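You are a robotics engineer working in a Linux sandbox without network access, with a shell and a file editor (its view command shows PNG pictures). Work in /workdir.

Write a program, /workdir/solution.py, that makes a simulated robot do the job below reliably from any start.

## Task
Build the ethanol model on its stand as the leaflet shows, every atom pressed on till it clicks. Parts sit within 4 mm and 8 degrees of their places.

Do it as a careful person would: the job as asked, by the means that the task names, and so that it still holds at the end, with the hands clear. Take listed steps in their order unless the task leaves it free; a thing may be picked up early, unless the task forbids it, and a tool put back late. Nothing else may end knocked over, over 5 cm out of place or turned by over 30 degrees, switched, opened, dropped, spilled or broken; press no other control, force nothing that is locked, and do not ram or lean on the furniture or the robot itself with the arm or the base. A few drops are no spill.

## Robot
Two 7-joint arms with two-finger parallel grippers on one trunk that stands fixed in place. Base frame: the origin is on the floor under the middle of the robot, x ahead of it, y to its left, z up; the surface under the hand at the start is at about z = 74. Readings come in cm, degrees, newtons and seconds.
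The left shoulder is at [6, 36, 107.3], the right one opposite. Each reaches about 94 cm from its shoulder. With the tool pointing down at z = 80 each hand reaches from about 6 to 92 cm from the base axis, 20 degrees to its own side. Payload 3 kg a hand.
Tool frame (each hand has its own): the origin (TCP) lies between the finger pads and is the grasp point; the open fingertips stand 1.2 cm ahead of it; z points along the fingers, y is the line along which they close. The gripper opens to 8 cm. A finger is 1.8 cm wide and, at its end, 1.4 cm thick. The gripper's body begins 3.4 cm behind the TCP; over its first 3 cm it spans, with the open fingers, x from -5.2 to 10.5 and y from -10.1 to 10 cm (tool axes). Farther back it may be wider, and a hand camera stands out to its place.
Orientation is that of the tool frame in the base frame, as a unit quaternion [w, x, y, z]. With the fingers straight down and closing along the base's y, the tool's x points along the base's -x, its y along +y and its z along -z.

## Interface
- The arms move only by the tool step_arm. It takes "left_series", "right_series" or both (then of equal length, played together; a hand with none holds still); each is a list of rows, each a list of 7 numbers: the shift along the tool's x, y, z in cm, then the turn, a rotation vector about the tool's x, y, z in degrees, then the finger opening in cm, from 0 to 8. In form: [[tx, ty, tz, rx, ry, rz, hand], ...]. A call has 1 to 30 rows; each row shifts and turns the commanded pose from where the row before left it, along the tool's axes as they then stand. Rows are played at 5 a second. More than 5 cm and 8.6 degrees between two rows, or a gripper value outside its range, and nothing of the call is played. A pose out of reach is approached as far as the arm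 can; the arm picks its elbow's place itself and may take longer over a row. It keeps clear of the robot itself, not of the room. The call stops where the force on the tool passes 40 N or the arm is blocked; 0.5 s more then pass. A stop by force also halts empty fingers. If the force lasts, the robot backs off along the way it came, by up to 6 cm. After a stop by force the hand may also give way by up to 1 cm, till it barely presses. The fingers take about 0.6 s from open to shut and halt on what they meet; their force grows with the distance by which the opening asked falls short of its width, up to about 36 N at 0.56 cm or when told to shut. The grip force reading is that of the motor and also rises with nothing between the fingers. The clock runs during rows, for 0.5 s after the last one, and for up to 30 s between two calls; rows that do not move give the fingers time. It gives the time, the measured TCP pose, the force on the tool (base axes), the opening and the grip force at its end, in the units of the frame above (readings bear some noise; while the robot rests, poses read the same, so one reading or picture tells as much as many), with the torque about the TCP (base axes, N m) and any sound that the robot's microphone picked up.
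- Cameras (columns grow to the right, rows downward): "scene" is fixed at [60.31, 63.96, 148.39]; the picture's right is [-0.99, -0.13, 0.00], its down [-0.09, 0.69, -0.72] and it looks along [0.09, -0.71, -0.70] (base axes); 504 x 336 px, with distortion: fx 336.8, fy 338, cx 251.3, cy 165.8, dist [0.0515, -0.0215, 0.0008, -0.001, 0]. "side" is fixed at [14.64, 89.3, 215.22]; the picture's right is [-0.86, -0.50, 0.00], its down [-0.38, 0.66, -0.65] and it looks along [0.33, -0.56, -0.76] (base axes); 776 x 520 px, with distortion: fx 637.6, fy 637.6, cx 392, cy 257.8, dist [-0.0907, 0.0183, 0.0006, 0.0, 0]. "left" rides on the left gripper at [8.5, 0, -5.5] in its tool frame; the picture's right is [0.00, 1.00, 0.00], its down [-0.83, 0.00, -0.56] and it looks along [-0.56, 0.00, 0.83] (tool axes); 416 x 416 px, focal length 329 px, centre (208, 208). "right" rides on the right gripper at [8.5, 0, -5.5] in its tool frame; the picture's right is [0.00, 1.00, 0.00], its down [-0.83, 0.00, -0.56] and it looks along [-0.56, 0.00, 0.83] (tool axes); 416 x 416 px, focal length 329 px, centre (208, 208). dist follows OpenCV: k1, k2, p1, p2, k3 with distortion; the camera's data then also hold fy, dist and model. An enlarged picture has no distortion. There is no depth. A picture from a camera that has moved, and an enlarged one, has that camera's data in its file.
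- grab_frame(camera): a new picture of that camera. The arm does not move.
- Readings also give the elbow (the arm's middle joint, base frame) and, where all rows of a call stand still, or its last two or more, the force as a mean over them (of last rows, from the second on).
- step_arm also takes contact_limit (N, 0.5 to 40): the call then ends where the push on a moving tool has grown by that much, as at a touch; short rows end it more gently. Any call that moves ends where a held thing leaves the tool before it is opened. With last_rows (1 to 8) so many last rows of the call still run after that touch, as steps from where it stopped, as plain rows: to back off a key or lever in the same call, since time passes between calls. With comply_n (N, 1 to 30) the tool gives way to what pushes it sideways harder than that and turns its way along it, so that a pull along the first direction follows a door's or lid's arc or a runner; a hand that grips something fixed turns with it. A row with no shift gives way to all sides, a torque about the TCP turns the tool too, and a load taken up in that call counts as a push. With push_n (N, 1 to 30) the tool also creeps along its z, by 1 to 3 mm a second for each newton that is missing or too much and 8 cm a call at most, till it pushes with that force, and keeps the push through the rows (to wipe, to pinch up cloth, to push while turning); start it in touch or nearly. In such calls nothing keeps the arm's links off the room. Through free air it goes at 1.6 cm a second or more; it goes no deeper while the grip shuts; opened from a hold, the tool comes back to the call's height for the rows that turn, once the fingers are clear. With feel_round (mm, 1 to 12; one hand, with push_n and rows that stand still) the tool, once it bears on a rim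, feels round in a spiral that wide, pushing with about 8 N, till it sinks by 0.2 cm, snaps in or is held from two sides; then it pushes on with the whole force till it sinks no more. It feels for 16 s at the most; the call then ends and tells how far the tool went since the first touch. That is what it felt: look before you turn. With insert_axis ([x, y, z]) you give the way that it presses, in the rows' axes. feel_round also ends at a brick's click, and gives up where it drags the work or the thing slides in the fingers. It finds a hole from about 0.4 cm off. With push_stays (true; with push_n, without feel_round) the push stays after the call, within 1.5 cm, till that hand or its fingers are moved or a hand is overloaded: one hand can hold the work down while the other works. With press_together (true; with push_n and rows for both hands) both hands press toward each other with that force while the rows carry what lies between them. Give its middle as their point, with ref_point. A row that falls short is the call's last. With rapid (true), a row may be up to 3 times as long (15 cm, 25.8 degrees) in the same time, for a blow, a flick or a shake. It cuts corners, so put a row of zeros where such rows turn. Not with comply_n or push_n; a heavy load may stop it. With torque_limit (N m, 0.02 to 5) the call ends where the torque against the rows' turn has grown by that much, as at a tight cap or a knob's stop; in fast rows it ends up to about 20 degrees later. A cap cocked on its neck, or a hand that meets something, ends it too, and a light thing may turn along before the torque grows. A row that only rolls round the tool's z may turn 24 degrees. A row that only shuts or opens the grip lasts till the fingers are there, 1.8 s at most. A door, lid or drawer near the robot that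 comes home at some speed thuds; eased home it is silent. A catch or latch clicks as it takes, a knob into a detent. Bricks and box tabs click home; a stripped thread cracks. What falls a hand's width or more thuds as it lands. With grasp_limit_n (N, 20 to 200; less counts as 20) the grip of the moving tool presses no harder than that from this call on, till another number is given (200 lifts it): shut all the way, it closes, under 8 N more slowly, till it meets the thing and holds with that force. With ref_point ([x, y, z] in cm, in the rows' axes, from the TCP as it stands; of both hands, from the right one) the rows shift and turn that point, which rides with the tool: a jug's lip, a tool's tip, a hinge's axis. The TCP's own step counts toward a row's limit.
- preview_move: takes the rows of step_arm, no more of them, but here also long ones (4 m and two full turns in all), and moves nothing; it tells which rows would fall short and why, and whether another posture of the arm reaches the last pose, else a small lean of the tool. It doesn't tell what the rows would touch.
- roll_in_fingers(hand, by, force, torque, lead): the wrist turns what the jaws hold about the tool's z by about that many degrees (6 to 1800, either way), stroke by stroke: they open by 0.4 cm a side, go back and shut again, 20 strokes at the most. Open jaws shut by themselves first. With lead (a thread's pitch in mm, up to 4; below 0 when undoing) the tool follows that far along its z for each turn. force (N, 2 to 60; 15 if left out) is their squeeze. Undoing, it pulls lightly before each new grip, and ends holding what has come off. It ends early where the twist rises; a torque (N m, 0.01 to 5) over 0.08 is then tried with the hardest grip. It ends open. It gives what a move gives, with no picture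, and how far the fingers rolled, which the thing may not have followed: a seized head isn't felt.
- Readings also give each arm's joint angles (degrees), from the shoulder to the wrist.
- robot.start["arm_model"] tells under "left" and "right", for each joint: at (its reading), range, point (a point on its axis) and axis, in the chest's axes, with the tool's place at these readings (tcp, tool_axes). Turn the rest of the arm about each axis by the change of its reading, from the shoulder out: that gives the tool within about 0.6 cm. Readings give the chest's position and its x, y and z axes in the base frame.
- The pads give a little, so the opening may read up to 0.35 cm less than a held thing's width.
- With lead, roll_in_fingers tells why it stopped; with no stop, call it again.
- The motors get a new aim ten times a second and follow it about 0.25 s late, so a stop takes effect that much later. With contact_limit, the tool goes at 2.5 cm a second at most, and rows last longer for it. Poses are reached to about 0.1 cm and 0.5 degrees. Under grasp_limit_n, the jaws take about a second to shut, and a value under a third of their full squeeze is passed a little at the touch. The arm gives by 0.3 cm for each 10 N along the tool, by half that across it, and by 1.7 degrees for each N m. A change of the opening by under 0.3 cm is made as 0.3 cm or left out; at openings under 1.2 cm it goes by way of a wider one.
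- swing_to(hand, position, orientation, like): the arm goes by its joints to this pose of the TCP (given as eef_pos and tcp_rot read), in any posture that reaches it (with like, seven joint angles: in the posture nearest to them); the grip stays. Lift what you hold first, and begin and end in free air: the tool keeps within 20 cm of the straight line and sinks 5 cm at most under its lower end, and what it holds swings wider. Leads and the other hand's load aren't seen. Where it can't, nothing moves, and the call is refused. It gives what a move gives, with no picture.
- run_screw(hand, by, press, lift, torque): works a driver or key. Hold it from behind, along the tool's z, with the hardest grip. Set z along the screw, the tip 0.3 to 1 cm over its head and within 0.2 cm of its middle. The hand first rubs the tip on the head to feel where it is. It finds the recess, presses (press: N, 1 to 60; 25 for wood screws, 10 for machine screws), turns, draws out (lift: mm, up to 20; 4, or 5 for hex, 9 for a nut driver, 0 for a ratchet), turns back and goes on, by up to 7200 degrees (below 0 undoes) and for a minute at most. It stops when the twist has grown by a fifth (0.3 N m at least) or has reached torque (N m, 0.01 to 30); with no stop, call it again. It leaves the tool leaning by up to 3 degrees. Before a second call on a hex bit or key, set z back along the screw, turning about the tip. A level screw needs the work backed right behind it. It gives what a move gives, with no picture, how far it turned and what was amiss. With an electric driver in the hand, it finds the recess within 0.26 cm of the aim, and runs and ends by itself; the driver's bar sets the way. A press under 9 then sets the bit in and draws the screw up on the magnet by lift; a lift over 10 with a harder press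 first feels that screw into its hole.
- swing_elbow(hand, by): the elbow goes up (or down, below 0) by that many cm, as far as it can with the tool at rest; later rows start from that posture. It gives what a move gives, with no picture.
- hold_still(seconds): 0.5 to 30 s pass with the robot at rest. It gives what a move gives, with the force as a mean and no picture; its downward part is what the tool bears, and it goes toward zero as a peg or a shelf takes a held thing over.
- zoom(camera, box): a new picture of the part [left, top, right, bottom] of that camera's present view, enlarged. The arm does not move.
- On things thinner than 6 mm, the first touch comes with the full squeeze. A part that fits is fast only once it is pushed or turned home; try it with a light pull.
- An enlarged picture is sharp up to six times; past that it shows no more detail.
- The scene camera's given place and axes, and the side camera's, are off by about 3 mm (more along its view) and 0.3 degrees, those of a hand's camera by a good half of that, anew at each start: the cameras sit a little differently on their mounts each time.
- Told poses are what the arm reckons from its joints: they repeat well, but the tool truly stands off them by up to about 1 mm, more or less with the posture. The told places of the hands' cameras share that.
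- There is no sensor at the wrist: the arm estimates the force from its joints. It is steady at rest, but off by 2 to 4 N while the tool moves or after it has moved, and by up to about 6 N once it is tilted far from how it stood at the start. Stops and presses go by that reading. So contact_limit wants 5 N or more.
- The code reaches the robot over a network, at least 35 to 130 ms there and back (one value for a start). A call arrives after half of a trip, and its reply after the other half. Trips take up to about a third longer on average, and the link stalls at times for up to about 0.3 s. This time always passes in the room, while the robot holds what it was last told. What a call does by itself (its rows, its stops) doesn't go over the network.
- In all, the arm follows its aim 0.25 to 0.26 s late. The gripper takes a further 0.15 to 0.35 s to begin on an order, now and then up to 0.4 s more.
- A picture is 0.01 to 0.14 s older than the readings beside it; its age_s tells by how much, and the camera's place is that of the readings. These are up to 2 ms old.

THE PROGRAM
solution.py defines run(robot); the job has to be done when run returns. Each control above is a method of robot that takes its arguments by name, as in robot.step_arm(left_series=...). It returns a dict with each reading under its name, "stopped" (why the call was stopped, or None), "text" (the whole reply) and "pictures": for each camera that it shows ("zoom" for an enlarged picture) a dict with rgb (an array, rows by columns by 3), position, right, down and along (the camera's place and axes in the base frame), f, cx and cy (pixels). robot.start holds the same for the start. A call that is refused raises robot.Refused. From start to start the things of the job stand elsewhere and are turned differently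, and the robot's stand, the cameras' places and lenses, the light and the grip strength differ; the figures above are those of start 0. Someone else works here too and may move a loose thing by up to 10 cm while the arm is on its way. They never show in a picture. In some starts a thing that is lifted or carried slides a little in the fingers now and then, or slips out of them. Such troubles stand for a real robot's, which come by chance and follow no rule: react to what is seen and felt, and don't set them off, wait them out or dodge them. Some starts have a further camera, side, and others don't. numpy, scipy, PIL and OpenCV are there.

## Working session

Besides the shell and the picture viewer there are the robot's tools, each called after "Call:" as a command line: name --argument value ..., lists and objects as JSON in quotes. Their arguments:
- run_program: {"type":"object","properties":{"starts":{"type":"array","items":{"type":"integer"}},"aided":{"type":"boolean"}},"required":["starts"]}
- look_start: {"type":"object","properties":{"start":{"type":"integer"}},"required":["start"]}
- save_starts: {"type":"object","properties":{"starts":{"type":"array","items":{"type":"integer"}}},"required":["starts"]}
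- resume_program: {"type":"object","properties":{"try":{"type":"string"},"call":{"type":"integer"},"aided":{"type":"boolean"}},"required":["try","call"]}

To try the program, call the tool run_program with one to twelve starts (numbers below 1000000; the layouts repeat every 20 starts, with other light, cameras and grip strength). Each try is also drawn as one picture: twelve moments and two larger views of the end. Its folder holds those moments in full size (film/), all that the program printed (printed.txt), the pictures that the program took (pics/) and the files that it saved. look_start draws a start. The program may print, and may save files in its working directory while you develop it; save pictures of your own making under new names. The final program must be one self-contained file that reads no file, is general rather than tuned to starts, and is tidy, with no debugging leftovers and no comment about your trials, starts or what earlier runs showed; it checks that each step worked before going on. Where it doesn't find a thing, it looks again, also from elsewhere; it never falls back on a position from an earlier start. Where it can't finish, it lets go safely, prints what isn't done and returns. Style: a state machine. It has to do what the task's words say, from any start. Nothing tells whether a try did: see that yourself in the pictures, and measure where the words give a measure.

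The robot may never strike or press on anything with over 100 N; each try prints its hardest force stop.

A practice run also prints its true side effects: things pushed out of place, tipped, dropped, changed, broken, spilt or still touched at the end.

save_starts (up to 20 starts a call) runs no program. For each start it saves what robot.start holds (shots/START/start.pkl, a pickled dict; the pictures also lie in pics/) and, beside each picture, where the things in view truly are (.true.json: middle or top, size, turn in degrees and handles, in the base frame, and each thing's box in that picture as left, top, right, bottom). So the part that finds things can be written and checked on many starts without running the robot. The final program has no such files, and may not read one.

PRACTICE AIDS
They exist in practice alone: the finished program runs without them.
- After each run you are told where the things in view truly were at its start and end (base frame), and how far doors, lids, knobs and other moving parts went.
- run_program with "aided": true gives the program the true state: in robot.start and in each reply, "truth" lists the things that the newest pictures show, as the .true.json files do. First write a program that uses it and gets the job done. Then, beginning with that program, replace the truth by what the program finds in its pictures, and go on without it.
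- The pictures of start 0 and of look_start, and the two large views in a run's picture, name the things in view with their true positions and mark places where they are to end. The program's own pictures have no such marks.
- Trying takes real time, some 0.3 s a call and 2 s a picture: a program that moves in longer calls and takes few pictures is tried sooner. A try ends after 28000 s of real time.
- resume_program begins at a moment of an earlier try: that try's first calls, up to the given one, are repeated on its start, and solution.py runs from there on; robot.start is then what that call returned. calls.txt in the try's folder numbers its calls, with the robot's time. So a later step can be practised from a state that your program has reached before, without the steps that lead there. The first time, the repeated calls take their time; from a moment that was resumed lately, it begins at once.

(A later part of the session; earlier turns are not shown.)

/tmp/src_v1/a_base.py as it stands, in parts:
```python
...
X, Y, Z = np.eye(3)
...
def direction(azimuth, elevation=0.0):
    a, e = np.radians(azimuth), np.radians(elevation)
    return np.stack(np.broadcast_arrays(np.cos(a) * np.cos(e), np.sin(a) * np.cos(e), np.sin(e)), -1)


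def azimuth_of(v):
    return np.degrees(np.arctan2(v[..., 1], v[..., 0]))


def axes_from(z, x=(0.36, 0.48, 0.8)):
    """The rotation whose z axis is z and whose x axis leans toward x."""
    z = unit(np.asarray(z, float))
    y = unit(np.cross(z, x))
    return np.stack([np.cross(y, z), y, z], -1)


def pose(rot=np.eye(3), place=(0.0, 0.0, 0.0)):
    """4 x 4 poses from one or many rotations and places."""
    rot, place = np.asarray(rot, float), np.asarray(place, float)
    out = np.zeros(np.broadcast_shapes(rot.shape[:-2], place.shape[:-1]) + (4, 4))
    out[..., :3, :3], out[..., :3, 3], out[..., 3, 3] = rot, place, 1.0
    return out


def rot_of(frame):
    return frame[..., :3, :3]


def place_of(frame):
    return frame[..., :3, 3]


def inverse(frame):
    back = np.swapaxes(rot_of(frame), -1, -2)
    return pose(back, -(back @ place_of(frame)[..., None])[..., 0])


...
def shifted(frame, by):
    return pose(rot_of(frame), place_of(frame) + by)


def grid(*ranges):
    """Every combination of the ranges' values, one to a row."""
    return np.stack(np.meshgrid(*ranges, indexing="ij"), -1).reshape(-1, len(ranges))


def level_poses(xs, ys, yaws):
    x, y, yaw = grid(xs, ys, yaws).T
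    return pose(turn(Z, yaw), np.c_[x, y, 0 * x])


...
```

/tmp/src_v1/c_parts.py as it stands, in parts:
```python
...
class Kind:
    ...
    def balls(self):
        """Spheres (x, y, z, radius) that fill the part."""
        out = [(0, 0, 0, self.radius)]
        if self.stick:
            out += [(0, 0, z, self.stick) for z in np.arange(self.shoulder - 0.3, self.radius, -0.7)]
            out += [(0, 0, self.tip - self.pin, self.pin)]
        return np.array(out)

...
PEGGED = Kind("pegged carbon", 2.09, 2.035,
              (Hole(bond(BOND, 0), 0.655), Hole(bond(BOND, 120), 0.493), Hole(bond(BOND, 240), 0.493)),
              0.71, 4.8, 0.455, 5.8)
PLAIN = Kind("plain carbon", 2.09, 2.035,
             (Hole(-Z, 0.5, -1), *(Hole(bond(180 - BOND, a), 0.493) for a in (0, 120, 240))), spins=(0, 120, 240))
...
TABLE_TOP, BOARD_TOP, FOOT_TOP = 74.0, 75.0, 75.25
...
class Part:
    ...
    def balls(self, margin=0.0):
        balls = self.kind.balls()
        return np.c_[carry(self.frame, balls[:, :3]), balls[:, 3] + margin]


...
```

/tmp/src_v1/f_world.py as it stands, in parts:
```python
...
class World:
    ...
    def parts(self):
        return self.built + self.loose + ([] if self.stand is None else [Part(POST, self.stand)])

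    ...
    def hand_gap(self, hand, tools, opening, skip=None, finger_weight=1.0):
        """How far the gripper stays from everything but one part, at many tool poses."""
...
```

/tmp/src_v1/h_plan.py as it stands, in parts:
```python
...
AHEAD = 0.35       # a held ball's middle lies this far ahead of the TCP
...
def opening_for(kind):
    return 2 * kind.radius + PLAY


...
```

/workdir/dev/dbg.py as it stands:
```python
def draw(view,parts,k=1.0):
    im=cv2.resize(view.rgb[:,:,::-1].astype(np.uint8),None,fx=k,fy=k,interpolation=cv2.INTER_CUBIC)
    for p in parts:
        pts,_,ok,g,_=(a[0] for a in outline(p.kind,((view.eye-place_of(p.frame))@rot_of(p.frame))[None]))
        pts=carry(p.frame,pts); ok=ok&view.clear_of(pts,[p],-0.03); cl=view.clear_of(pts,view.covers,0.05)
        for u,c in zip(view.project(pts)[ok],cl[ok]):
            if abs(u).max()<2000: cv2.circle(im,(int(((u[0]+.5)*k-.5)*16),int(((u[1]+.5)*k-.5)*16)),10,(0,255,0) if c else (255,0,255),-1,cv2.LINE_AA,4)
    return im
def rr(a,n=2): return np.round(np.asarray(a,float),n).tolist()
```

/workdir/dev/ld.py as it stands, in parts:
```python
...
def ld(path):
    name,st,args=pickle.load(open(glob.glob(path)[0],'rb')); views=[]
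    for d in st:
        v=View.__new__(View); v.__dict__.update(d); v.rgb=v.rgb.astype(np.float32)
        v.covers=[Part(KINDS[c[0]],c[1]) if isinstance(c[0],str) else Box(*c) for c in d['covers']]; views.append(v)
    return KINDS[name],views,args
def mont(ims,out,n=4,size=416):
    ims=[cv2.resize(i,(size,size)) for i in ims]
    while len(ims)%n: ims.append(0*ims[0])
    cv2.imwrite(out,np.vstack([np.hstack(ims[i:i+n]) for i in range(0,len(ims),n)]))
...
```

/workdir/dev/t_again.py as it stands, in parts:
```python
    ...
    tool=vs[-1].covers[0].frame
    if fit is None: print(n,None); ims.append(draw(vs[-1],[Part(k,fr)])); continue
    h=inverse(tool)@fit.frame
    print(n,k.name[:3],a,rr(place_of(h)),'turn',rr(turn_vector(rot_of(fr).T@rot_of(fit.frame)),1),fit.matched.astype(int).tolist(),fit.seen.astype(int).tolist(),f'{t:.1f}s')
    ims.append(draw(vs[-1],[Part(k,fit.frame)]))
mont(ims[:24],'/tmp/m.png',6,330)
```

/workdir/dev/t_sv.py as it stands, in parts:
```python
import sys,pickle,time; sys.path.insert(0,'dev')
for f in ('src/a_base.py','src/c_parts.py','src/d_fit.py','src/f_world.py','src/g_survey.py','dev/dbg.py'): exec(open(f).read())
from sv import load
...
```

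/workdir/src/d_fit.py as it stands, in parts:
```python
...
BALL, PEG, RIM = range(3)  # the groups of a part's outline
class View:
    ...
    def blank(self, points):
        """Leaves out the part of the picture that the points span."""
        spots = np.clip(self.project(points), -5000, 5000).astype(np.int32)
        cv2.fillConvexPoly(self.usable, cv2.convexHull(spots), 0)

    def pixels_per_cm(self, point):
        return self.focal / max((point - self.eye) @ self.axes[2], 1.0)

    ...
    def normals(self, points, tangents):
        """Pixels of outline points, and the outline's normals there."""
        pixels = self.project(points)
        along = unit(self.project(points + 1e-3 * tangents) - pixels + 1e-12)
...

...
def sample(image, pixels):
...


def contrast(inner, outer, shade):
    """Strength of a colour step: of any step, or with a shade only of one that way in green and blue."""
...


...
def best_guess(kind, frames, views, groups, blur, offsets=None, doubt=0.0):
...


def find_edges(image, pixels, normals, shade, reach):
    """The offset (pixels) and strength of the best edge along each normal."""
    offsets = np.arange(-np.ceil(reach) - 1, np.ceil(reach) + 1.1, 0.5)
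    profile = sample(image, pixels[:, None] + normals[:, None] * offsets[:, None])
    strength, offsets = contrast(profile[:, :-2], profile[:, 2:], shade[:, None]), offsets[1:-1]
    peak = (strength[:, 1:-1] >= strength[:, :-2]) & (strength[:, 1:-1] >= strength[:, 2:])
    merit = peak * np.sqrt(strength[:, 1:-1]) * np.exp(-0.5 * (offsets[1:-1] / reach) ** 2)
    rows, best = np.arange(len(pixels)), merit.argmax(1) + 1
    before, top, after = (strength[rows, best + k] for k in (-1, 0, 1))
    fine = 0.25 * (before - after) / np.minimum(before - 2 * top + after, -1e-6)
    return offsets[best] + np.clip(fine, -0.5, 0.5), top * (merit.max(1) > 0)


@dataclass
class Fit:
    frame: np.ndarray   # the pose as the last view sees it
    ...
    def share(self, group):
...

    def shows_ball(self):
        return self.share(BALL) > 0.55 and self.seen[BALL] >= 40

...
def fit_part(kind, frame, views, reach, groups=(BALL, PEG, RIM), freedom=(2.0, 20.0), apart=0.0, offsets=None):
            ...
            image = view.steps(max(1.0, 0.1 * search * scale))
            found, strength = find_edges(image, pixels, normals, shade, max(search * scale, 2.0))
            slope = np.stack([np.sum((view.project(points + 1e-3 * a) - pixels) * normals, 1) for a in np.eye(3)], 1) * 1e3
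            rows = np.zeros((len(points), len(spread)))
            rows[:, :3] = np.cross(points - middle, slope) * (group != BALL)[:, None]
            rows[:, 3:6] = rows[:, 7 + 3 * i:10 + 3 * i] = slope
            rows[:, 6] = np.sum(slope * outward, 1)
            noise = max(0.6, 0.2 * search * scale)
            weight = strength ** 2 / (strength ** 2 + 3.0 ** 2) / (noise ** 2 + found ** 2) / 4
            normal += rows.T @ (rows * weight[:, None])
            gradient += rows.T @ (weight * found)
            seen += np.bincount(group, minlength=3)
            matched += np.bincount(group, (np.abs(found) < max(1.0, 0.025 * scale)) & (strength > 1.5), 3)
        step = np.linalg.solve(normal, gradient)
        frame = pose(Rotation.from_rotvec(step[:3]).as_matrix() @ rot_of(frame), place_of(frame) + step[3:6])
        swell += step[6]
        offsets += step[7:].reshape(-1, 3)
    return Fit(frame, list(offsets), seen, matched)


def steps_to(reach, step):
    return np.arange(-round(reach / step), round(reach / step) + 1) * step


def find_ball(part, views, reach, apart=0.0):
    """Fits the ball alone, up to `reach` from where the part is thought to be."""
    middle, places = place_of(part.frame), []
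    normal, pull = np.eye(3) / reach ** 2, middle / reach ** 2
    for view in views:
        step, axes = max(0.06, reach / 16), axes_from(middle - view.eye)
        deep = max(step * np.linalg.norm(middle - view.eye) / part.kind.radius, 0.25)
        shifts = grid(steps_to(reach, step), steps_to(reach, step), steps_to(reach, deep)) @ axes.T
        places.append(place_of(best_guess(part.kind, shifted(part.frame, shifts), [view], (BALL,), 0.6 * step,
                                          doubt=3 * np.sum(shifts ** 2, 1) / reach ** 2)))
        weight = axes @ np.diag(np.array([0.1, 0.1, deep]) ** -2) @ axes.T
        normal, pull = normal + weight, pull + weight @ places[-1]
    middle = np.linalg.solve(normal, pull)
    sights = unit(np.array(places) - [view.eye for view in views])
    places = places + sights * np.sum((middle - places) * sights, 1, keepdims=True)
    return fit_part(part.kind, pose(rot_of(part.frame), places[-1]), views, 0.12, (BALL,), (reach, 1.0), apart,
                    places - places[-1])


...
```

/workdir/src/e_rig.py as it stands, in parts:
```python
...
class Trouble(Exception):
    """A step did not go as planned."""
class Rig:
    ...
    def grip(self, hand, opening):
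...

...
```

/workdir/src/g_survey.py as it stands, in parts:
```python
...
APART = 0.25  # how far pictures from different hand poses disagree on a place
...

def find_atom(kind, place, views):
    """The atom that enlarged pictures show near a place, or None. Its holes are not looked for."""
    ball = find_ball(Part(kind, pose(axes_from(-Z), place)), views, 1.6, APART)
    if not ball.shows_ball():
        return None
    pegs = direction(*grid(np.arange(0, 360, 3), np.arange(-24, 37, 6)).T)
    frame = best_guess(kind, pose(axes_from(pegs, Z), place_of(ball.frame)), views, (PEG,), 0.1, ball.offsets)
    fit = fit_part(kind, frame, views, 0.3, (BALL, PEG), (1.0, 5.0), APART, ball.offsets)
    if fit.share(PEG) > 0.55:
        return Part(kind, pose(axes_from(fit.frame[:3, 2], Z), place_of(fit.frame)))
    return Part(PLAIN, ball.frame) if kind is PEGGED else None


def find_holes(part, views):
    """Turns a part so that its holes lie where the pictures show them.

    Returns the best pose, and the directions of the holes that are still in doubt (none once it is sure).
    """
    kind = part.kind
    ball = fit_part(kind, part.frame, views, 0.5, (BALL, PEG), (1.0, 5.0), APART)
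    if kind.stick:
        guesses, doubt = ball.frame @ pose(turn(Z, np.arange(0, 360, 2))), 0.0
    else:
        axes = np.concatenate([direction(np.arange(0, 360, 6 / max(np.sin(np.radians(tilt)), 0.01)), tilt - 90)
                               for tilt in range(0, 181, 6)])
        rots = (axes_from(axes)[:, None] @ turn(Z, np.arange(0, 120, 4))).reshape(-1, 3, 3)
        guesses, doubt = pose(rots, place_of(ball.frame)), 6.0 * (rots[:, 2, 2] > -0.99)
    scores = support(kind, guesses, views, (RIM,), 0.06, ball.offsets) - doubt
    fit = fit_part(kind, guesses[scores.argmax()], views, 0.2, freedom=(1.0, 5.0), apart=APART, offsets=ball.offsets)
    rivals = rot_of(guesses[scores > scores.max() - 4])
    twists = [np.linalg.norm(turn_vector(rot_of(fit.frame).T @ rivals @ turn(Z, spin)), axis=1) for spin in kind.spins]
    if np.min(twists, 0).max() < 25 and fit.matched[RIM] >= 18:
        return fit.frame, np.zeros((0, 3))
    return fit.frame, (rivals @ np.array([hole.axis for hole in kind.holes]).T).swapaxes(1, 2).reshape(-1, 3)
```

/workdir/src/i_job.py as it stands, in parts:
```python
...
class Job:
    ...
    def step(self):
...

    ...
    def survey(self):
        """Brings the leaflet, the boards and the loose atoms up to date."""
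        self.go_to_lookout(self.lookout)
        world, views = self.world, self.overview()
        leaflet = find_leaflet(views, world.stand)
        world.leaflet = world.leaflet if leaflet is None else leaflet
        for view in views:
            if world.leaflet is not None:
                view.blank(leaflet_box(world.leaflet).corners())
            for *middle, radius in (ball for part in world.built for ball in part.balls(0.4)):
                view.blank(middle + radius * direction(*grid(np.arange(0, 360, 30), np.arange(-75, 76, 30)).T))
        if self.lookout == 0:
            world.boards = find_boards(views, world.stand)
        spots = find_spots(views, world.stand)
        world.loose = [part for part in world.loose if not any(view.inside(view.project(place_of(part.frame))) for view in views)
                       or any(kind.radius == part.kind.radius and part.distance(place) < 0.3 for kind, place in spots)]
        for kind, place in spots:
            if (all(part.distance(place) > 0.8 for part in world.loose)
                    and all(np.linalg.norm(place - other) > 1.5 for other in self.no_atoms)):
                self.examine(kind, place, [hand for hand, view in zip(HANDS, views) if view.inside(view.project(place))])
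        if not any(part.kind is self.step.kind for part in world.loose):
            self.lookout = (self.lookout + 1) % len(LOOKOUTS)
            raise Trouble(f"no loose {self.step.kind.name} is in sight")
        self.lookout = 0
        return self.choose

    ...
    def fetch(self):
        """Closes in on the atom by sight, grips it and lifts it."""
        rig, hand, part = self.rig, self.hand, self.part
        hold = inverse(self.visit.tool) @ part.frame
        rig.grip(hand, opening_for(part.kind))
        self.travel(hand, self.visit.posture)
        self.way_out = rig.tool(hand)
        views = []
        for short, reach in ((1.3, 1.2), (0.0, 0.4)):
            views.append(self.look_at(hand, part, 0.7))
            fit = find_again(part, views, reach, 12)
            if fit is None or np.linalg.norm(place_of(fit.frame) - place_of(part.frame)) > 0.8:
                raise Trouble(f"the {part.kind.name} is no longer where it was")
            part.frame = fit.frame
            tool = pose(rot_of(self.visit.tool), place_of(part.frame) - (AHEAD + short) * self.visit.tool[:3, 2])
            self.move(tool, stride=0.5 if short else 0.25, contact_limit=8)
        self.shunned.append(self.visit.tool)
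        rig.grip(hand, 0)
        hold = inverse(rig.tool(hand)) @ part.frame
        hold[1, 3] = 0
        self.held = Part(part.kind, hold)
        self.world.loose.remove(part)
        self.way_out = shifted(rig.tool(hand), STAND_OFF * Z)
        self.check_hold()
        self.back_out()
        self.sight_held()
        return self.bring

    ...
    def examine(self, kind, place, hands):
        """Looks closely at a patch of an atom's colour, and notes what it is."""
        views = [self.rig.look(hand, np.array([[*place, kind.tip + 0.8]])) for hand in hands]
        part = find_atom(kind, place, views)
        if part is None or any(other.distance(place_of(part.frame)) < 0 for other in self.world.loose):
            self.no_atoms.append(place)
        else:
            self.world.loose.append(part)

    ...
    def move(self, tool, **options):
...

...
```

View /tmp/m.png

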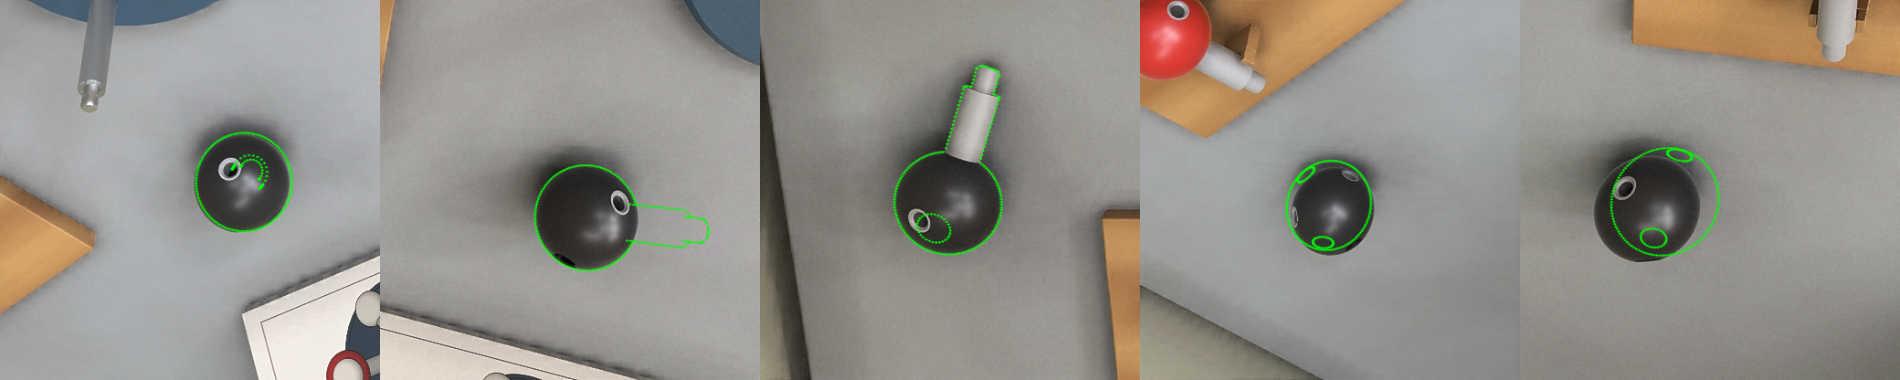

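```bash
cd /workdir && python3 - <<'EOF'
p='src/d_fit.py'; s=open(p).read()
a=s.index('def find_edges'); b=s.index('@dataclass\nclass Fit')
s=s[:a]+'''def edge_profiles(image, pixels, normals, shade, offsets):
    """The strength of colour steps at these offsets along each normal, averaged a little along the edge."""
    across = pixels[:, None] + normals[:, None] * np.r_[offsets[0] - 0.5, offsets, offsets[-1] + 0.5][:, None]
    profile = np.mean([sample(image, across + along * normals[:, None, ::-1] * (1, -1)) for along in (-2, 0, 2)], 0)
    return contrast(profile[:, :-2], profile[:, 2:], shade[:, None])


def find_edges(image, pixels, normals, shade, reach):
    """The offset (pixels) of the best edge along each normal, and its strength in units of the picture's grain."""
    spots = grid(*(np.linspace(10, size - 10, 12) for size in image.shape[1::-1]))
    grain = np.median(edge_profiles(image, spots, np.tile(X[:2], (len(spots), 1)), 0 * spots[:, 0], steps_to(3, 0.5)))
    offsets = steps_to(np.ceil(reach) + 0.5, 0.5)
    strength = edge_profiles(image, pixels, normals, shade, offsets) / max(grain, 0.3)
    peak = (strength[:, 1:-1] >= strength[:, :-2]) & (strength[:, 1:-1] >= strength[:, 2:])
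    merit = peak * np.sqrt(strength[:, 1:-1]) * np.exp(-0.5 * (offsets[1:-1] / reach) ** 2)
    rows, best = np.arange(len(pixels)), merit.argmax(1) + 1
    before, top, after = (strength[rows, best + k] for k in (-1, 0, 1))
    fine = 0.25 * (before - after) / np.minimum(before - 2 * top + after, -1e-6)
    return offsets[best] + np.clip(fine, -0.5, 0.5), top * (merit.max(1) > 0)


'''+s[b:]
s=s.replace("weight = strength ** 2 / (strength ** 2 + 3.0 ** 2) /","weight = strength ** 3 / (strength ** 3 + 3.5 ** 3) /")
s=s.replace("& (strength > 1.5), 3)","& (strength > 2.8), 3)")
s=s.replace('''def steps_to(reach, step):
    return np.arange(-round(reach / step), round(reach / step) + 1) * step


''','')
s=s.replace("return self.share(BALL) > 0.55 and self.seen[BALL] >= 40","return self.share(BALL) > 0.55 and self.seen[BALL] >= 40 and np.abs(self.offsets).max() < 1.0")
open(p,'w').write(s)
p='src/a_base.py'; s=open(p).read()
s=s.replace('''def level_poses''','''def steps_to(reach, step):
    return np.arange(-round(reach / step), round(reach / step) + 1) * step


def level_poses''')
open(p,'w').write(s)
p='src/g_survey.py'; s=open(p).read()
a=s.index('def find_atom'); b=s.index('def find_holes')
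s=s[:a]+'''def find_atom(kind, place, views):
    """The atom that enlarged pictures show near a place, or None. Its holes are not looked for."""
    ball = find_ball(Part(kind, pose(axes_from(-Z), place)), views, 2.2, APART)
    if not ball.shows_ball():
        singly = (find_atom(kind, place, [view]) for view in views if len(views) > 1)
        return next(filter(None, singly), None)
    pegs = direction(*grid(np.arange(0, 360, 2), np.arange(-24, 37, 4)).T)
    frame = best_guess(kind, pose(axes_from(pegs, Z), place_of(ball.frame)), views, (PEG,), 0.08, ball.offsets)
    fit = fit_part(kind, frame, views, 0.25, (BALL, PEG), (1.0, 5.0), APART, ball.offsets)
    pegged = fit.share(PEG) > 0.55
    if not pegged and kind is not PEGGED:
        return None
    middle, sight = place_of(fit.frame), place_of(fit.frame) - views[-1].eye
    middle = middle + sight / sight[2] * max(TABLE_TOP + kind.radius - middle[2], 0)  # it cannot lie under the table top
    return Part(kind, pose(axes_from(fit.frame[:3, 2], Z), middle)) if pegged else Part(PLAIN, pose(axes_from(-Z), middle))


'''+s[b:]
open(p,'w').write(s)
EOF
cat > dev/t_atom.py <<'EOF'
exec(open('/workdir/dev/ld.py').read())
import time
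_f=fit_part; LAST=[]
def fit_part(*a,**k):
    f=_f(*a,**k); LAST.append(f); return f
run=sys.argv[1]; ims=[]
for f in sorted(glob.glob(f'/workdir/runs/{run}*/f*_atom.pkl')+glob.glob(f'/workdir/runs/{run}*/f*_holes.pkl')):
    n=int(f.split('/')[-1][1:4])
    if len(sys.argv)>2 and str(n) not in sys.argv[2:]: continue
    k,vs,(fr,)=ld(f); t=time.time()
    if 'atom' in f:
        p=find_atom(PEGGED if k is PLAIN else k,place_of(fr),vs)
        print(n,rr(place_of(fr),1),p and (p.kind.name[:3],rr(place_of(p.frame),1),rr(azimuth_of(p.frame[:3,2]),0),rr(np.degrees(np.arcsin(p.frame[2,2])),0)),end=' ')
    else:
        fr,d=find_holes(Part(k,fr),vs); p=Part(k,fr); print(n,'holes',k.name[:3],'x',rr(fr[:3,0]),'z',rr(fr[:3,2]),len(d),end=' ')
    print(LAST[-1].matched.astype(int).tolist(),LAST[-1].seen.astype(int).tolist())
    ims.append(draw(vs[-1],[p] if p else []))
mont(ims[:24],'/tmp/m.png',6,330)
EOF
python3 dev/t_atom.py 011; python3 dev/t_again.py 011 11 13 14 19 21 29 30 38 44 51 65 71;  python3 dev/t_sv.py $(seq 0 19) 2>&1 | cut -c1-30 | tr '\n' ';'
```

```text
1 [60.4, -31.7, 77.0] ('oxy', [60.4, -31.7, 76.8], 4.0, 0.0) [223, 122, 0] [240, 126, 0]
2 [48.6, -45.9, 77.0] ('peg', [49.3, -46.2, 76.1], 164.0, -21.0) [107, 61, 0] [107, 65, 0]
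3 [53.6, -27.7, 77.0] ('pla', [53.2, -27.9, 77.8], -180.0, -90.0) [201, 35, 0] [214, 126, 0]
4 [57.1, 9.8, 76.4] ('hyd', [56.7, 9.7, 76.3], 8.0, 0.0) [240, 123, 0] [240, 128, 0]
5 [47.9, 8.6, 76.4] ('hyd', [47.7, 8.6, 76.5], 8.0, 0.0) [120, 66, 0] [120, 66, 0]
6 [55.4, 22.1, 76.4] ('hyd', [55.1, 22.1, 76.5], 8.0, 0.0) [120, 64, 0] [120, 64, 0]
7 [46.1, 20.8, 76.4] ('hyd', [46.0, 20.8, 76.5], 8.0, 0.0) [120, 66, 0] [120, 66, 0]
8 [46.9, 14.8, 76.4] ('hyd', [46.9, 14.7, 76.4], 8.0, 1.0) [120, 65, 0] [120, 66, 0]
9 [56.4, 16.1, 76.4] ('hyd', [55.9, 15.9, 76.5], 8.0, 0.0) [120, 65, 0] [120, 66, 0]
10 holes pla x [0.9, -0.44, 0.03] z [0.03, -0.01, -1.0] 0 [229, 0, 67] [240, 0, 90]
25 [66.4, -2.9, 77.0] ('pla', [67.9, -1.6, 76.1], -180.0, -90.0) [202, 29, 0] [227, 133, 0]
26 holes pla x [0.57, -0.82, 0.02] z [0.01, -0.01, -1.0] 0 [228, 0, 52] [240, 0, 90]
32 [38.6, -4.2, 77.0] ('pla', [38.9, -3.2, 76.1], -180.0, -90.0) [193, 28, 0] [214, 127, 0]
33 holes pla x [-0.16, 0.98, -0.12] z [-0.76, -0.2, -0.62] 136 [222, 0, 36] [240, 0, 90]
34 holes pla x [1.0, -0.05, 0.01] z [0.01, -0.02, -1.0] 0 [333, 0, 58] [360, 0, 90]
39 [66.9, -1.2, 77.0] ('pla', [67.7, -2.0, 76.1], -180.0, -90.0) [204, 27, 0] [227, 133, 0]
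40 holes pla x [0.47, -0.57, 0.67] z [0.34, -0.58, -0.74] 0 [211, 0, 36] [240, 0, 60]
46 [66.1, -11.2, 77.0] ('pla', [67.7, -10.0, 76.1], -180.0, -90.0) [207, 44, 0] [227, 133, 0]
47 holes pla x [0.79, 0.55, -0.26] z [-0.53, 0.4, -0.75] 0 [222, 0, 87] [240, 0, 90]
53 [73.9, -37.7, 77.0] ('pla', [75.7, -37.6, 76.1], -180.0, -90.0) [198, 38, 0] [220, 133, 0]
54 [73.9, -35.2, 77.0] ('pla', [75.8, -37.7, 76.1], -180.0, -90.0) [216, 41, 0] [221, 133, 0]
55 holes pla x [-0.06, 0.96, -0.29] z [-0.6, -0.26, -0.76] 0 [236, 0, 88] [240, 0, 90]
61 [66.1, -15.2, 77.0] ('pla', [67.7, -14.1, 76.1], -180.0, -90.0) [202, 37, 0] [227, 132, 0]
62 holes pla x [0.77, 0.58, -0.26] z [-0.54, 0.38, -0.75] 0 [226, 0, 89] [240, 0, 90]
11 pla (1.2, 12) [-0.09, 0.02, 5.66] turn [-1.6, -2.2, 0.3] [120, 0, 42] [120, 0, 60] 0.4s
13 pla (0.8, 28) [0.12, 0.01, 0.32] turn [0.1, 0.1, -0.2] [94, 0, 30] [94, 0, 30] 0.4s
14 pla (0.8, 28) [0.15, -0.01, 0.3] turn [0.0, -0.0, -0.0] [91, 0, 30] [92, 0, 30] 0.4s
19 None
21 None
29 pla (0.8, 28) [-0.08, -0.01, 0.29] turn [0.1, -0.6, -0.2] [87, 0, 30] [87, 0, 30] 0.4s
30 pla (0.8, 28) [-0.05, 0.05, 0.33] turn [-1.3, -3.8, 3.9] [82, 0, 30] [86, 0, 30] 0.4s
38 pla (0.8, 28) [-0.04, -0.0, 0.39] turn [0.1, 0.6, -0.2] [85, 0, 30] [86, 0, 30] 0.4s
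44 pla (0.8, 28) [-0.08, -0.02, 0.34] turn [-0.1, -0.0, 0.1] [83, 0, 30] [89, 0, 30] 0.4s
51 pla (0.8, 28) [0.17, 0.0, 0.25] turn [-0.1, 0.0, -0.0] [83, 0, 30] [94, 0, 30] 0.4s
65 pla (0.8, 28) [0.05, 0.05, 0.39] turn [0.2, -0.0, 0.3] [90, 0, 30] [91, 0, 30] 0.4s
71 pla (0.5, 4) [-0.31, -0.1, 3.41] turn [0.1, -0.1, -0.1] [110, 0, 30] [120, 0, 30] 0.2s
0 2 9 12 worst plain  1.0 fals;1 2 9 10 worst plain  1.0 fals;2 2 9 12 worst plain  1.0 fals;3 2 9 12 worst plain  1.0 fals;4 2 9 14 worst plain  1.0 fals;5 2 9 14 worst plain  1.0 fals;6 2 9 12 worst plain  1.0 fals;7 2 9 14 worst plain  1.0 fals;8 2 9 14 worst plain  1.0 fals;9 2 9 13 worst plain  1.0 fals;10 2 9 14 worst plain  1.0 fal;11 2 9 11 worst plain  1.0 fal;12 2 9 12 worst plain  1.0 fal;13 2 9 12 worst plain  1.0 fal;14 2 9 11 worst plain  1.0 fal;15 2 9 12 worst plain  1.0 fal;16 2 9 14 worst plain  1.0 fal;17 2 9 15 worst plain  1.0 fal;18 2 9 12 worst plain  1.0 fal;19 2 9 14 worst plain  1.0 fal;
```

```bash
cd /workdir && python3 - <<'EOF'
p='src/d_fit.py'; s=open(p).read()
s=s.replace('''    def pixels_per_cm(self''','''    def blank_part(self, part, margin):
        for *middle, radius in part.balls(margin):
            self.blank(middle + radius * direction(*grid(np.arange(0, 360, 30), np.arange(-75, 76, 30)).T))

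    def pixels_per_cm(self''')
open(p,'w').write(s)
p='src/g_survey.py'; s=open(p).read()
s=s.replace("pegged = fit.share(PEG) > 0.55","pegged = fit.share(PEG) > 0.6 and fit.seen[PEG] >= 20")
open(p,'w').write(s)
p='src/i_job.py'; s=open(p).read()
s=s.replace('''            for *middle, radius in (ball for part in world.built for ball in part.balls(0.4)):
                view.blank(middle + radius * direction(*grid(np.arange(0, 360, 30), np.arange(-75, 76, 30)).T))
''','''            for part in world.built:
                view.blank_part(part, 0.4)
''')
s=s.replace('''        part = find_atom(kind, place, views)
''','''        for view in views:
            for other in self.world.parts():
                view.blank_part(other, 0.1)
        part = find_atom(kind, place, views)
''')
s=s.replace('''            if fit is None or np.linalg.norm(place_of(fit.frame) - place_of(part.frame)) > 0.8:
                raise Trouble(f"the {part.kind.name} is no longer where it was")
            part.frame = fit.frame
            tool = pose(rot_of(self.visit.tool), place_of(part.frame) - (AHEAD + short) * self.visit.tool[:3, 2])
            self.move(tool, stride=0.5 if short else 0.25, contact_limit=8)
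''','''            if fit is None:
                raise Trouble(f"the {part.kind.name} is no longer where it was")
            part.frame, ahead = fit.frame, self.visit.tool[:3, 2]
            tool = pose(rot_of(self.visit.tool), place_of(part.frame) - AHEAD * ahead)
            if self.world.hand_gap(hand, tool[None], opening_for(part.kind), part)[0] < -0.15:
                raise Trouble(f"there is no room for the planned grip on the {part.kind.name}")
            self.move(shifted(tool, -short * ahead), stride=0.5 if short else 0.25, contact_limit=8)
''')
s=s.replace("        hold = inverse(self.visit.tool) @ part.frame\n        rig.grip(hand, opening_for","        rig.grip(hand, opening_for")
open(p,'w').write(s)
EOF
grep -n "radius=\|def balls" src/c_parts.py; ./mk.sh 0
```

```text
43:    def balls(self):
102:    def balls(self, margin=0.0):
1646 solution.py
```

Call:
run_program --starts '[4]'

```text
start 4: the program ran to its end; ended at 660 s after 448 calls; force stops 0; side effects: none; picture: runs/013_start4/film.png
truly, at the start (base frame, cm): plain carbon atom middle [53.2, -27.8, 78.0], turned -87.0 degrees; pegged carbon atom middle [47.7, -45.6, 75.6], turned -88.0 degrees; oxygen atom middle [62.1, -31.5, 77.0], turned -87.0 degrees; hydrogen atom middle [47.4, 21.0, 76.4], turned -82.0 degrees; hydrogen atom middle [48.3, 14.8, 76.4], turned -82.0 degrees; hydrogen atom middle [49.1, 8.7, 76.4], turned -82.0 degrees; hydrogen atom middle [56.5, 22.3, 76.4], turned -82.0 degrees; hydrogen atom middle [57.4, 16.1, 76.4], turned -82.0 degrees; hydrogen atom middle [58.2, 10.0, 76.4], turned -82.0 degrees; lab balance side door middle [83.5, 44.8, 109.2], slid to 0.0 (shut 0.0, open 10.8); 20 g calibration weight middle [58.0, 50.0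, 91.6], turned -90.0 degrees; large atom board middle [58.9, -31.7, 75.5], turned -87.0 degrees; weight tray middle [58.0, 52.0, 90.7], turned -90.0 degrees; 50 g calibration weight middle [58.0, 53.2, 92.0], turned -90.0 degrees; lab balance middle [81.0, 55.0, 105.5], turned -90.0 degrees; hydrogen atom board middle [52.9, 15.5, 75.2], turned -82.0 degrees
truly, at the end (base frame, cm): plain carbon atom middle [54.0, -7.9, 86.0], turned -91.0 degrees; pegged carbon atom middle [54.0, -7.9, 91.0], turned -90.0 degrees; oxygen atom middle [54.0, -12.4, 94.5], turned -89.0 degrees; hydrogen atom middle [54.0, -14.0, 98.8], turned -152.0 degrees; hydrogen atom middle [57.1, -9.8, 84.8], turned 59.0 degrees; hydrogen atom middle [54.1, -4.3, 84.8], turned 179.0 degrees; hydrogen atom middle [50.8, -9.7, 84.8], turned -83.0 degrees; hydrogen atom middle [57.2, -6.1, 94.1], turned 118.0 degrees; hydrogen atom middle [50.8, -6.1, 94.1], turned -116.0 degrees; safety spectacles middle [40.3, 55.9, 92.4], turned -100.0 degrees
truly, parts that move: lab balance side door slides from 0 (shut) to 108 (open) mm: 0 at the start, 0 to 0 on the way, 0 at the end
Step 5: the pegged carbon's holes cannot be looked at.
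Step 5: the pegged carbon's holes were not made out.
Step 5: the pegged carbon's holes were not made out.
Step 5: the pegged carbon's holes cannot be looked at.
Step 5: the pegged carbon's holes were not made out.
Step 5: the pegged carbon's holes cannot be looked at.
Step 9: no free way was found for the right arm.
Step 9: no free way was found for the right arm.
Step 9: no free way was found for the right arm.
Step 9: no free way was found for the right arm.
The ethanol model is built.
real 1037
```

View /workdir/runs/013_start4/film.png

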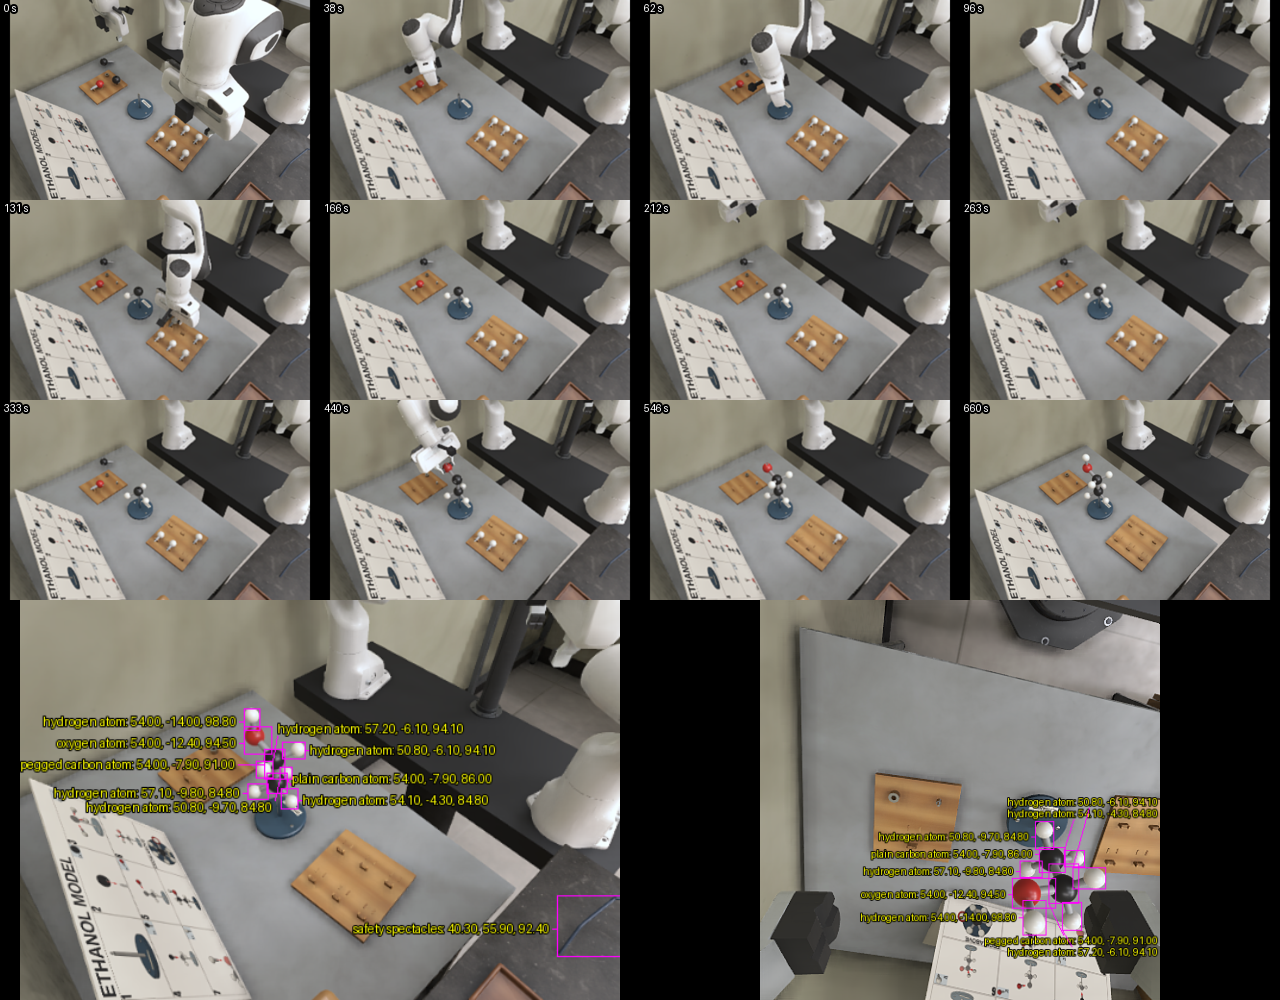

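```bash
cd /workdir; cat > dev/lg.sh <<'EOF'
#!/bin/bash
# lg.sh RUN [from-step to-step]: condensed log
f=$(ls -d /workdir/runs/$1*|head -1)/log.txt
awk -v a=${2:-1} -v b=${3:-99} '/^[a-z_]+ step[0-9]+/{s=substr($2,5)+0} s>=a&&s<=b' $f | grep -vE "^      (swing|step_).*(dq[0-9]  $|w [0-9.]+    $|contact_limit': 8\}   $)" | tr -d "'\"" | sed 's/, /,/g; s/  */ /g' | cut -c1-${W:-190}
EOF
chmod +x dev/lg.sh; dev/lg.sh 013 1 4 | grep -v atom#
```

```text
begin step1 t0 real0
 cam {left: [0.05,0.13,-0.08],right: [0.22,0.01,-0.3]} [53.85,-7.91,75.25] -0.08
survey step1 t5 real10
choose step1 t5 real29
 holes#10 pla x [0.9,-0.44,0.03] z [0.03,-0.01,-1.0] doubt 0 [230,0,65]/[240,0,90]
 plan right 2.0 pos[0.0,-0.0,0.35] pitch10.0 slant-10.0 roll-1.8 [11.0,20.0,0.0,130.0,-4.0,43.0,-139.0]
fetch step1 t5 real50
 again#11 pla ([53.09,-27.88,78.06],d,[-0.15,-0.03,0.31],turn,[-1.4,-2.2,0.4]) [115,0,42]/[120,0,60]
 again#12 pla ([53.05,-27.86,78.01],d,[-0.04,0.02,-0.04],turn,[0.6,-0.5,0.3]) [237,0,86]/[240,0,120]
 again#13 pla ([53.05,-28.03,83.66],d,[0.04,-0.11,0.01],turn,[-0.0,0.6,0.1]) [87,0,30]/[88,0,30]
 held pos[0.08,0.08,0.41] pitch7.8 slant-9.2 roll-0.8
bring step1 t47 real76
 again#14 pla ([53.9,-7.92,89.25],d,[0.04,-0.02,0.03],turn,[0.0,0.1,-0.1]) [86,0,30]/[88,0,30]
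 held pos[0.12,0.09,0.38] pitch7.9 slant-9.2 roll-0.9
 visit 1.1 [30.0,21.0,0.0,116.0,3.0,55.0,-121.0]
align step1 t50 real81
 again#15 pla ([53.87,-7.89,87.9],d,[0.01,0.04,-0.02],turn,[-0.0,0.0,0.1]) [89,0,30]/[91,0,30]
 held pos[0.11,0.05,0.39] pitch7.9 slant-9.2 roll-0.8
 base#16 [53.94,-7.93,75.22] d [0.09,-0.02,-0.03] turn [0.0,-0.0,-0.0] [0,49,0]/[0,53,0]
 seat [53.95,-7.81,86.36] in [-0.0,-0.0,-1.0]
press step1 t53 real87
 step_ r t57 [53.99,-7.87,86.59] F [-2.0,0.0,8.0] w 4.12 {push_n: 8} turn[-0.1,0.1,0.1] 
 step_ r t59 [54.0,-7.87,86.53] F [-2.0,0.0,13.0] w 4.12 {push_n: 14} turn[0.1,-0.1,-0.1] 
 step_ r t60 [54.02,-7.84,86.38] F [-3.0,-0.0,20.0] w 4.12 {push_n: 20} turn[0.2,-0.2,0.1] [heard: snap]
release step1 t60 real97
survey step2 t64 real101
choose step2 t69 real108
 plan right 2.0 pos[0.0,0.0,0.35] pitch90.0 slant0.0 roll0.1 [45.0,37.0,6.0,104.0,-7.0,39.0,-133.0]
fetch step2 t69 real113
 again#17 hyd ([46.98,14.59,76.46],d,[0.14,-0.1,0.01],turn,[-0.1,-0.9,0.0]) [105,64,0]/[105,64,0]
 again#18 hyd ([46.97,14.59,76.44],d,[-0.02,0.01,-0.02],turn,[0.2,-0.3,0.0]) [184,110,0]/[207,128,0]
 again#19 hyd ([46.84,14.54,81.87],d,[-0.06,-0.07,-0.05],turn,[-0.0,-0.6,0.0]) [74,61,0]/[76,64,0]
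 held pos[-0.05,0.06,0.35] pitch88.3 slant0.0 roll0.5
bring step2 t90 real133
 again#20 hyd ([60.8,-11.9,83.2],d,[0.03,-0.02,-0.03],turn,[0.1,0.6,0.0]) [66,62,0]/[76,64,0]
 held pos[-0.09,0.06,0.36] pitch88.9 slant-0.0 roll-2.5
 visit 0.8 [19.0,34.0,1.0,104.0,18.0,57.0,38.0]
align step2 t98 real142
 again#21 hyd ([59.65,-11.28,83.58],d,[-0.0,0.04,0.02],turn,[0.0,-0.1,-0.0]) [70,63,0]/[82,64,0]
 held pos[-0.06,0.1,0.35] pitch88.8 slant-0.0 roll-2.4
 base#22 [54.1,-7.9,86.07] d [0.16,0.04,0.1] turn [-1.5,0.4,-0.0] [81,0,17]/[81,0,28]
 seat [58.31,-10.5,84.73] in [-0.81,0.48,0.33]
press step2 t100 real147
 step_ r t105 [58.43,-10.58,84.69] F [8.0,-2.0,-3.0] w 2.65 {push_n: 8} turn[0.0,-0.2,-0.2] 
 step_ r t107 [58.34,-10.53,84.69] F [12.0,-5.0,-5.0] w 2.65 {push_n: 14} turn[-0.0,0.0,-0.1] [heard: snap]
release step2 t107 real154
survey step3 t110 real158
choose step3 t115 real165
 plan right 1.8 pos[0.0,-0.0,0.35] pitch90.0 slant0.0 roll6.1 [43.0,32.0,4.0,114.0,-4.0,35.0,-138.0]
fetch step3 t115 real170
 again#23 hyd ([47.82,8.43,76.45],d,[0.16,-0.15,-0.04],turn,[-0.0,-0.9,-0.0]) [104,63,0]/[104,64,0]
 again#24 hyd ([47.73,8.41,76.32],d,[-0.09,-0.02,-0.13],turn,[-0.1,-1.8,0.0]) [172,99,0]/[207,128,0]
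 again#25 hyd ([47.75,8.31,81.92],d,[0.14,-0.1,0.06],turn,[0.5,0.9,0.0]) [69,61,0]/[81,64,0]
 held pos[0.2,0.12,0.3] pitch88.3 slant-0.2 roll-6.4
bring step3 t136 real190
 again#26 hyd ([54.08,-0.02,83.14],d,[0.08,0.06,-0.01],turn,[0.1,0.1,-0.0]) [74,62,0]/[76,64,0]
 held pos[0.13,0.04,0.28] pitch88.4 slant-0.3 roll-9.7
 visit 0.8 [42.0,35.0,-1.0,103.0,-18.0,58.0,-37.0]
align step3 t141 real196
 again#27 hyd ([53.99,-1.31,83.62],d,[0.04,-0.04,-0.01],turn,[0.0,0.1,-0.0]) [74,61,0]/[74,64,0]
 held pos[0.16,-0.0,0.31] pitch88.5 slant-0.3 roll-11.1
 base#28 [53.99,-7.91,86.04] d [0.05,0.02,0.07] turn [-1.6,-1.1,0.0] [74,0,16]/[76,0,20]
 seat [54.03,-2.82,84.41] in [-0.01,-0.93,0.36]
press step3 t144 real202
 step_ r t146 [54.05,-2.08,84.1] F [-1.0,2.0,1.0] w 2.65 {contact_limit: 8} stopped in row 10 (right hand): the force on the tool changed by as much as was asked; the commanded pose now lies
 step_ r t148 [54.01,-2.6,84.5] F [-1.0,7.0,-2.0] w 2.65 {push_n: 8} turn[0.3,0.3,-0.1] 
 step_ r t150 [54.02,-2.7,84.53] F [-1.0,14.0,-4.0] w 2.65 {push_n: 14} turn[0.5,-0.1,0.3] [heard: snap]
release step3 t150 real209
survey step4 t153 real212
choose step4 t158 real219
 plan right 3.0 pos[0.0,-0.0,0.35] pitch80.0 slant-0.0 roll-0.0 [50.0,51.0,2.0,81.0,-13.0,42.0,-128.0]
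fetch step4 t158 real225
 again#29 hyd ([55.23,21.98,76.51],d,[0.17,-0.1,0.04],turn,[0.2,1.4,0.0]) [105,57,0]/[105,64,0]
 again#30 hyd ([55.18,21.97,76.4],d,[-0.05,-0.0,-0.11],turn,[0.1,-3.6,0.0]) [201,118,0]/[209,128,0]
 again#31 hyd ([55.23,22.01,81.98],d,[0.09,-0.08,0.02],turn,[-0.2,1.2,-0.0]) [76,61,0]/[83,64,0]
 held pos[0.04,0.09,0.37] pitch79.0 slant-0.2 roll-0.7
bring step4 t183 real250
 again#32 hyd ([47.11,-11.95,83.1],d,[-0.01,-0.09,-0.12],turn,[0.1,-0.8,0.0]) [66,62,0]/[78,64,0]
 held pos[-0.07,0.07,0.46] pitch78.2 slant-0.2 roll-0.9
 visit 1.3 [48.0,20.0,-2.0,139.0,-88.0,56.0,-83.0]
align step4 t189 real260
 again#33 hyd ([48.17,-11.23,83.71],d,[-0.02,0.04,0.07],turn,[0.2,0.2,-0.0]) [68,60,0]/[82,64,0]
 held pos[-0.04,0.09,0.39] pitch78.4 slant-0.4 roll-1.8
 base#34 [54.0,-7.98,86.08] d [0.06,-0.04,0.12] turn [-0.8,-1.4,0.0] [73,0,18]/[73,0,21]
 seat [49.55,-10.17,84.45] in [0.81,0.47,0.35]
press step4 t192 real268
 step_ r t196 [49.43,-10.24,84.39] F [-6.0,-2.0,-1.0] w 2.65 {push_n: 8} turn[-0.1,0.2,0.0] 
 step_ r t198 [49.52,-10.18,84.48] F [-11.0,-4.0,-4.0] w 2.65 {push_n: 14} turn[-0.1,0.2,-0.1] [heard: snap]
release step4 t198 real278
```

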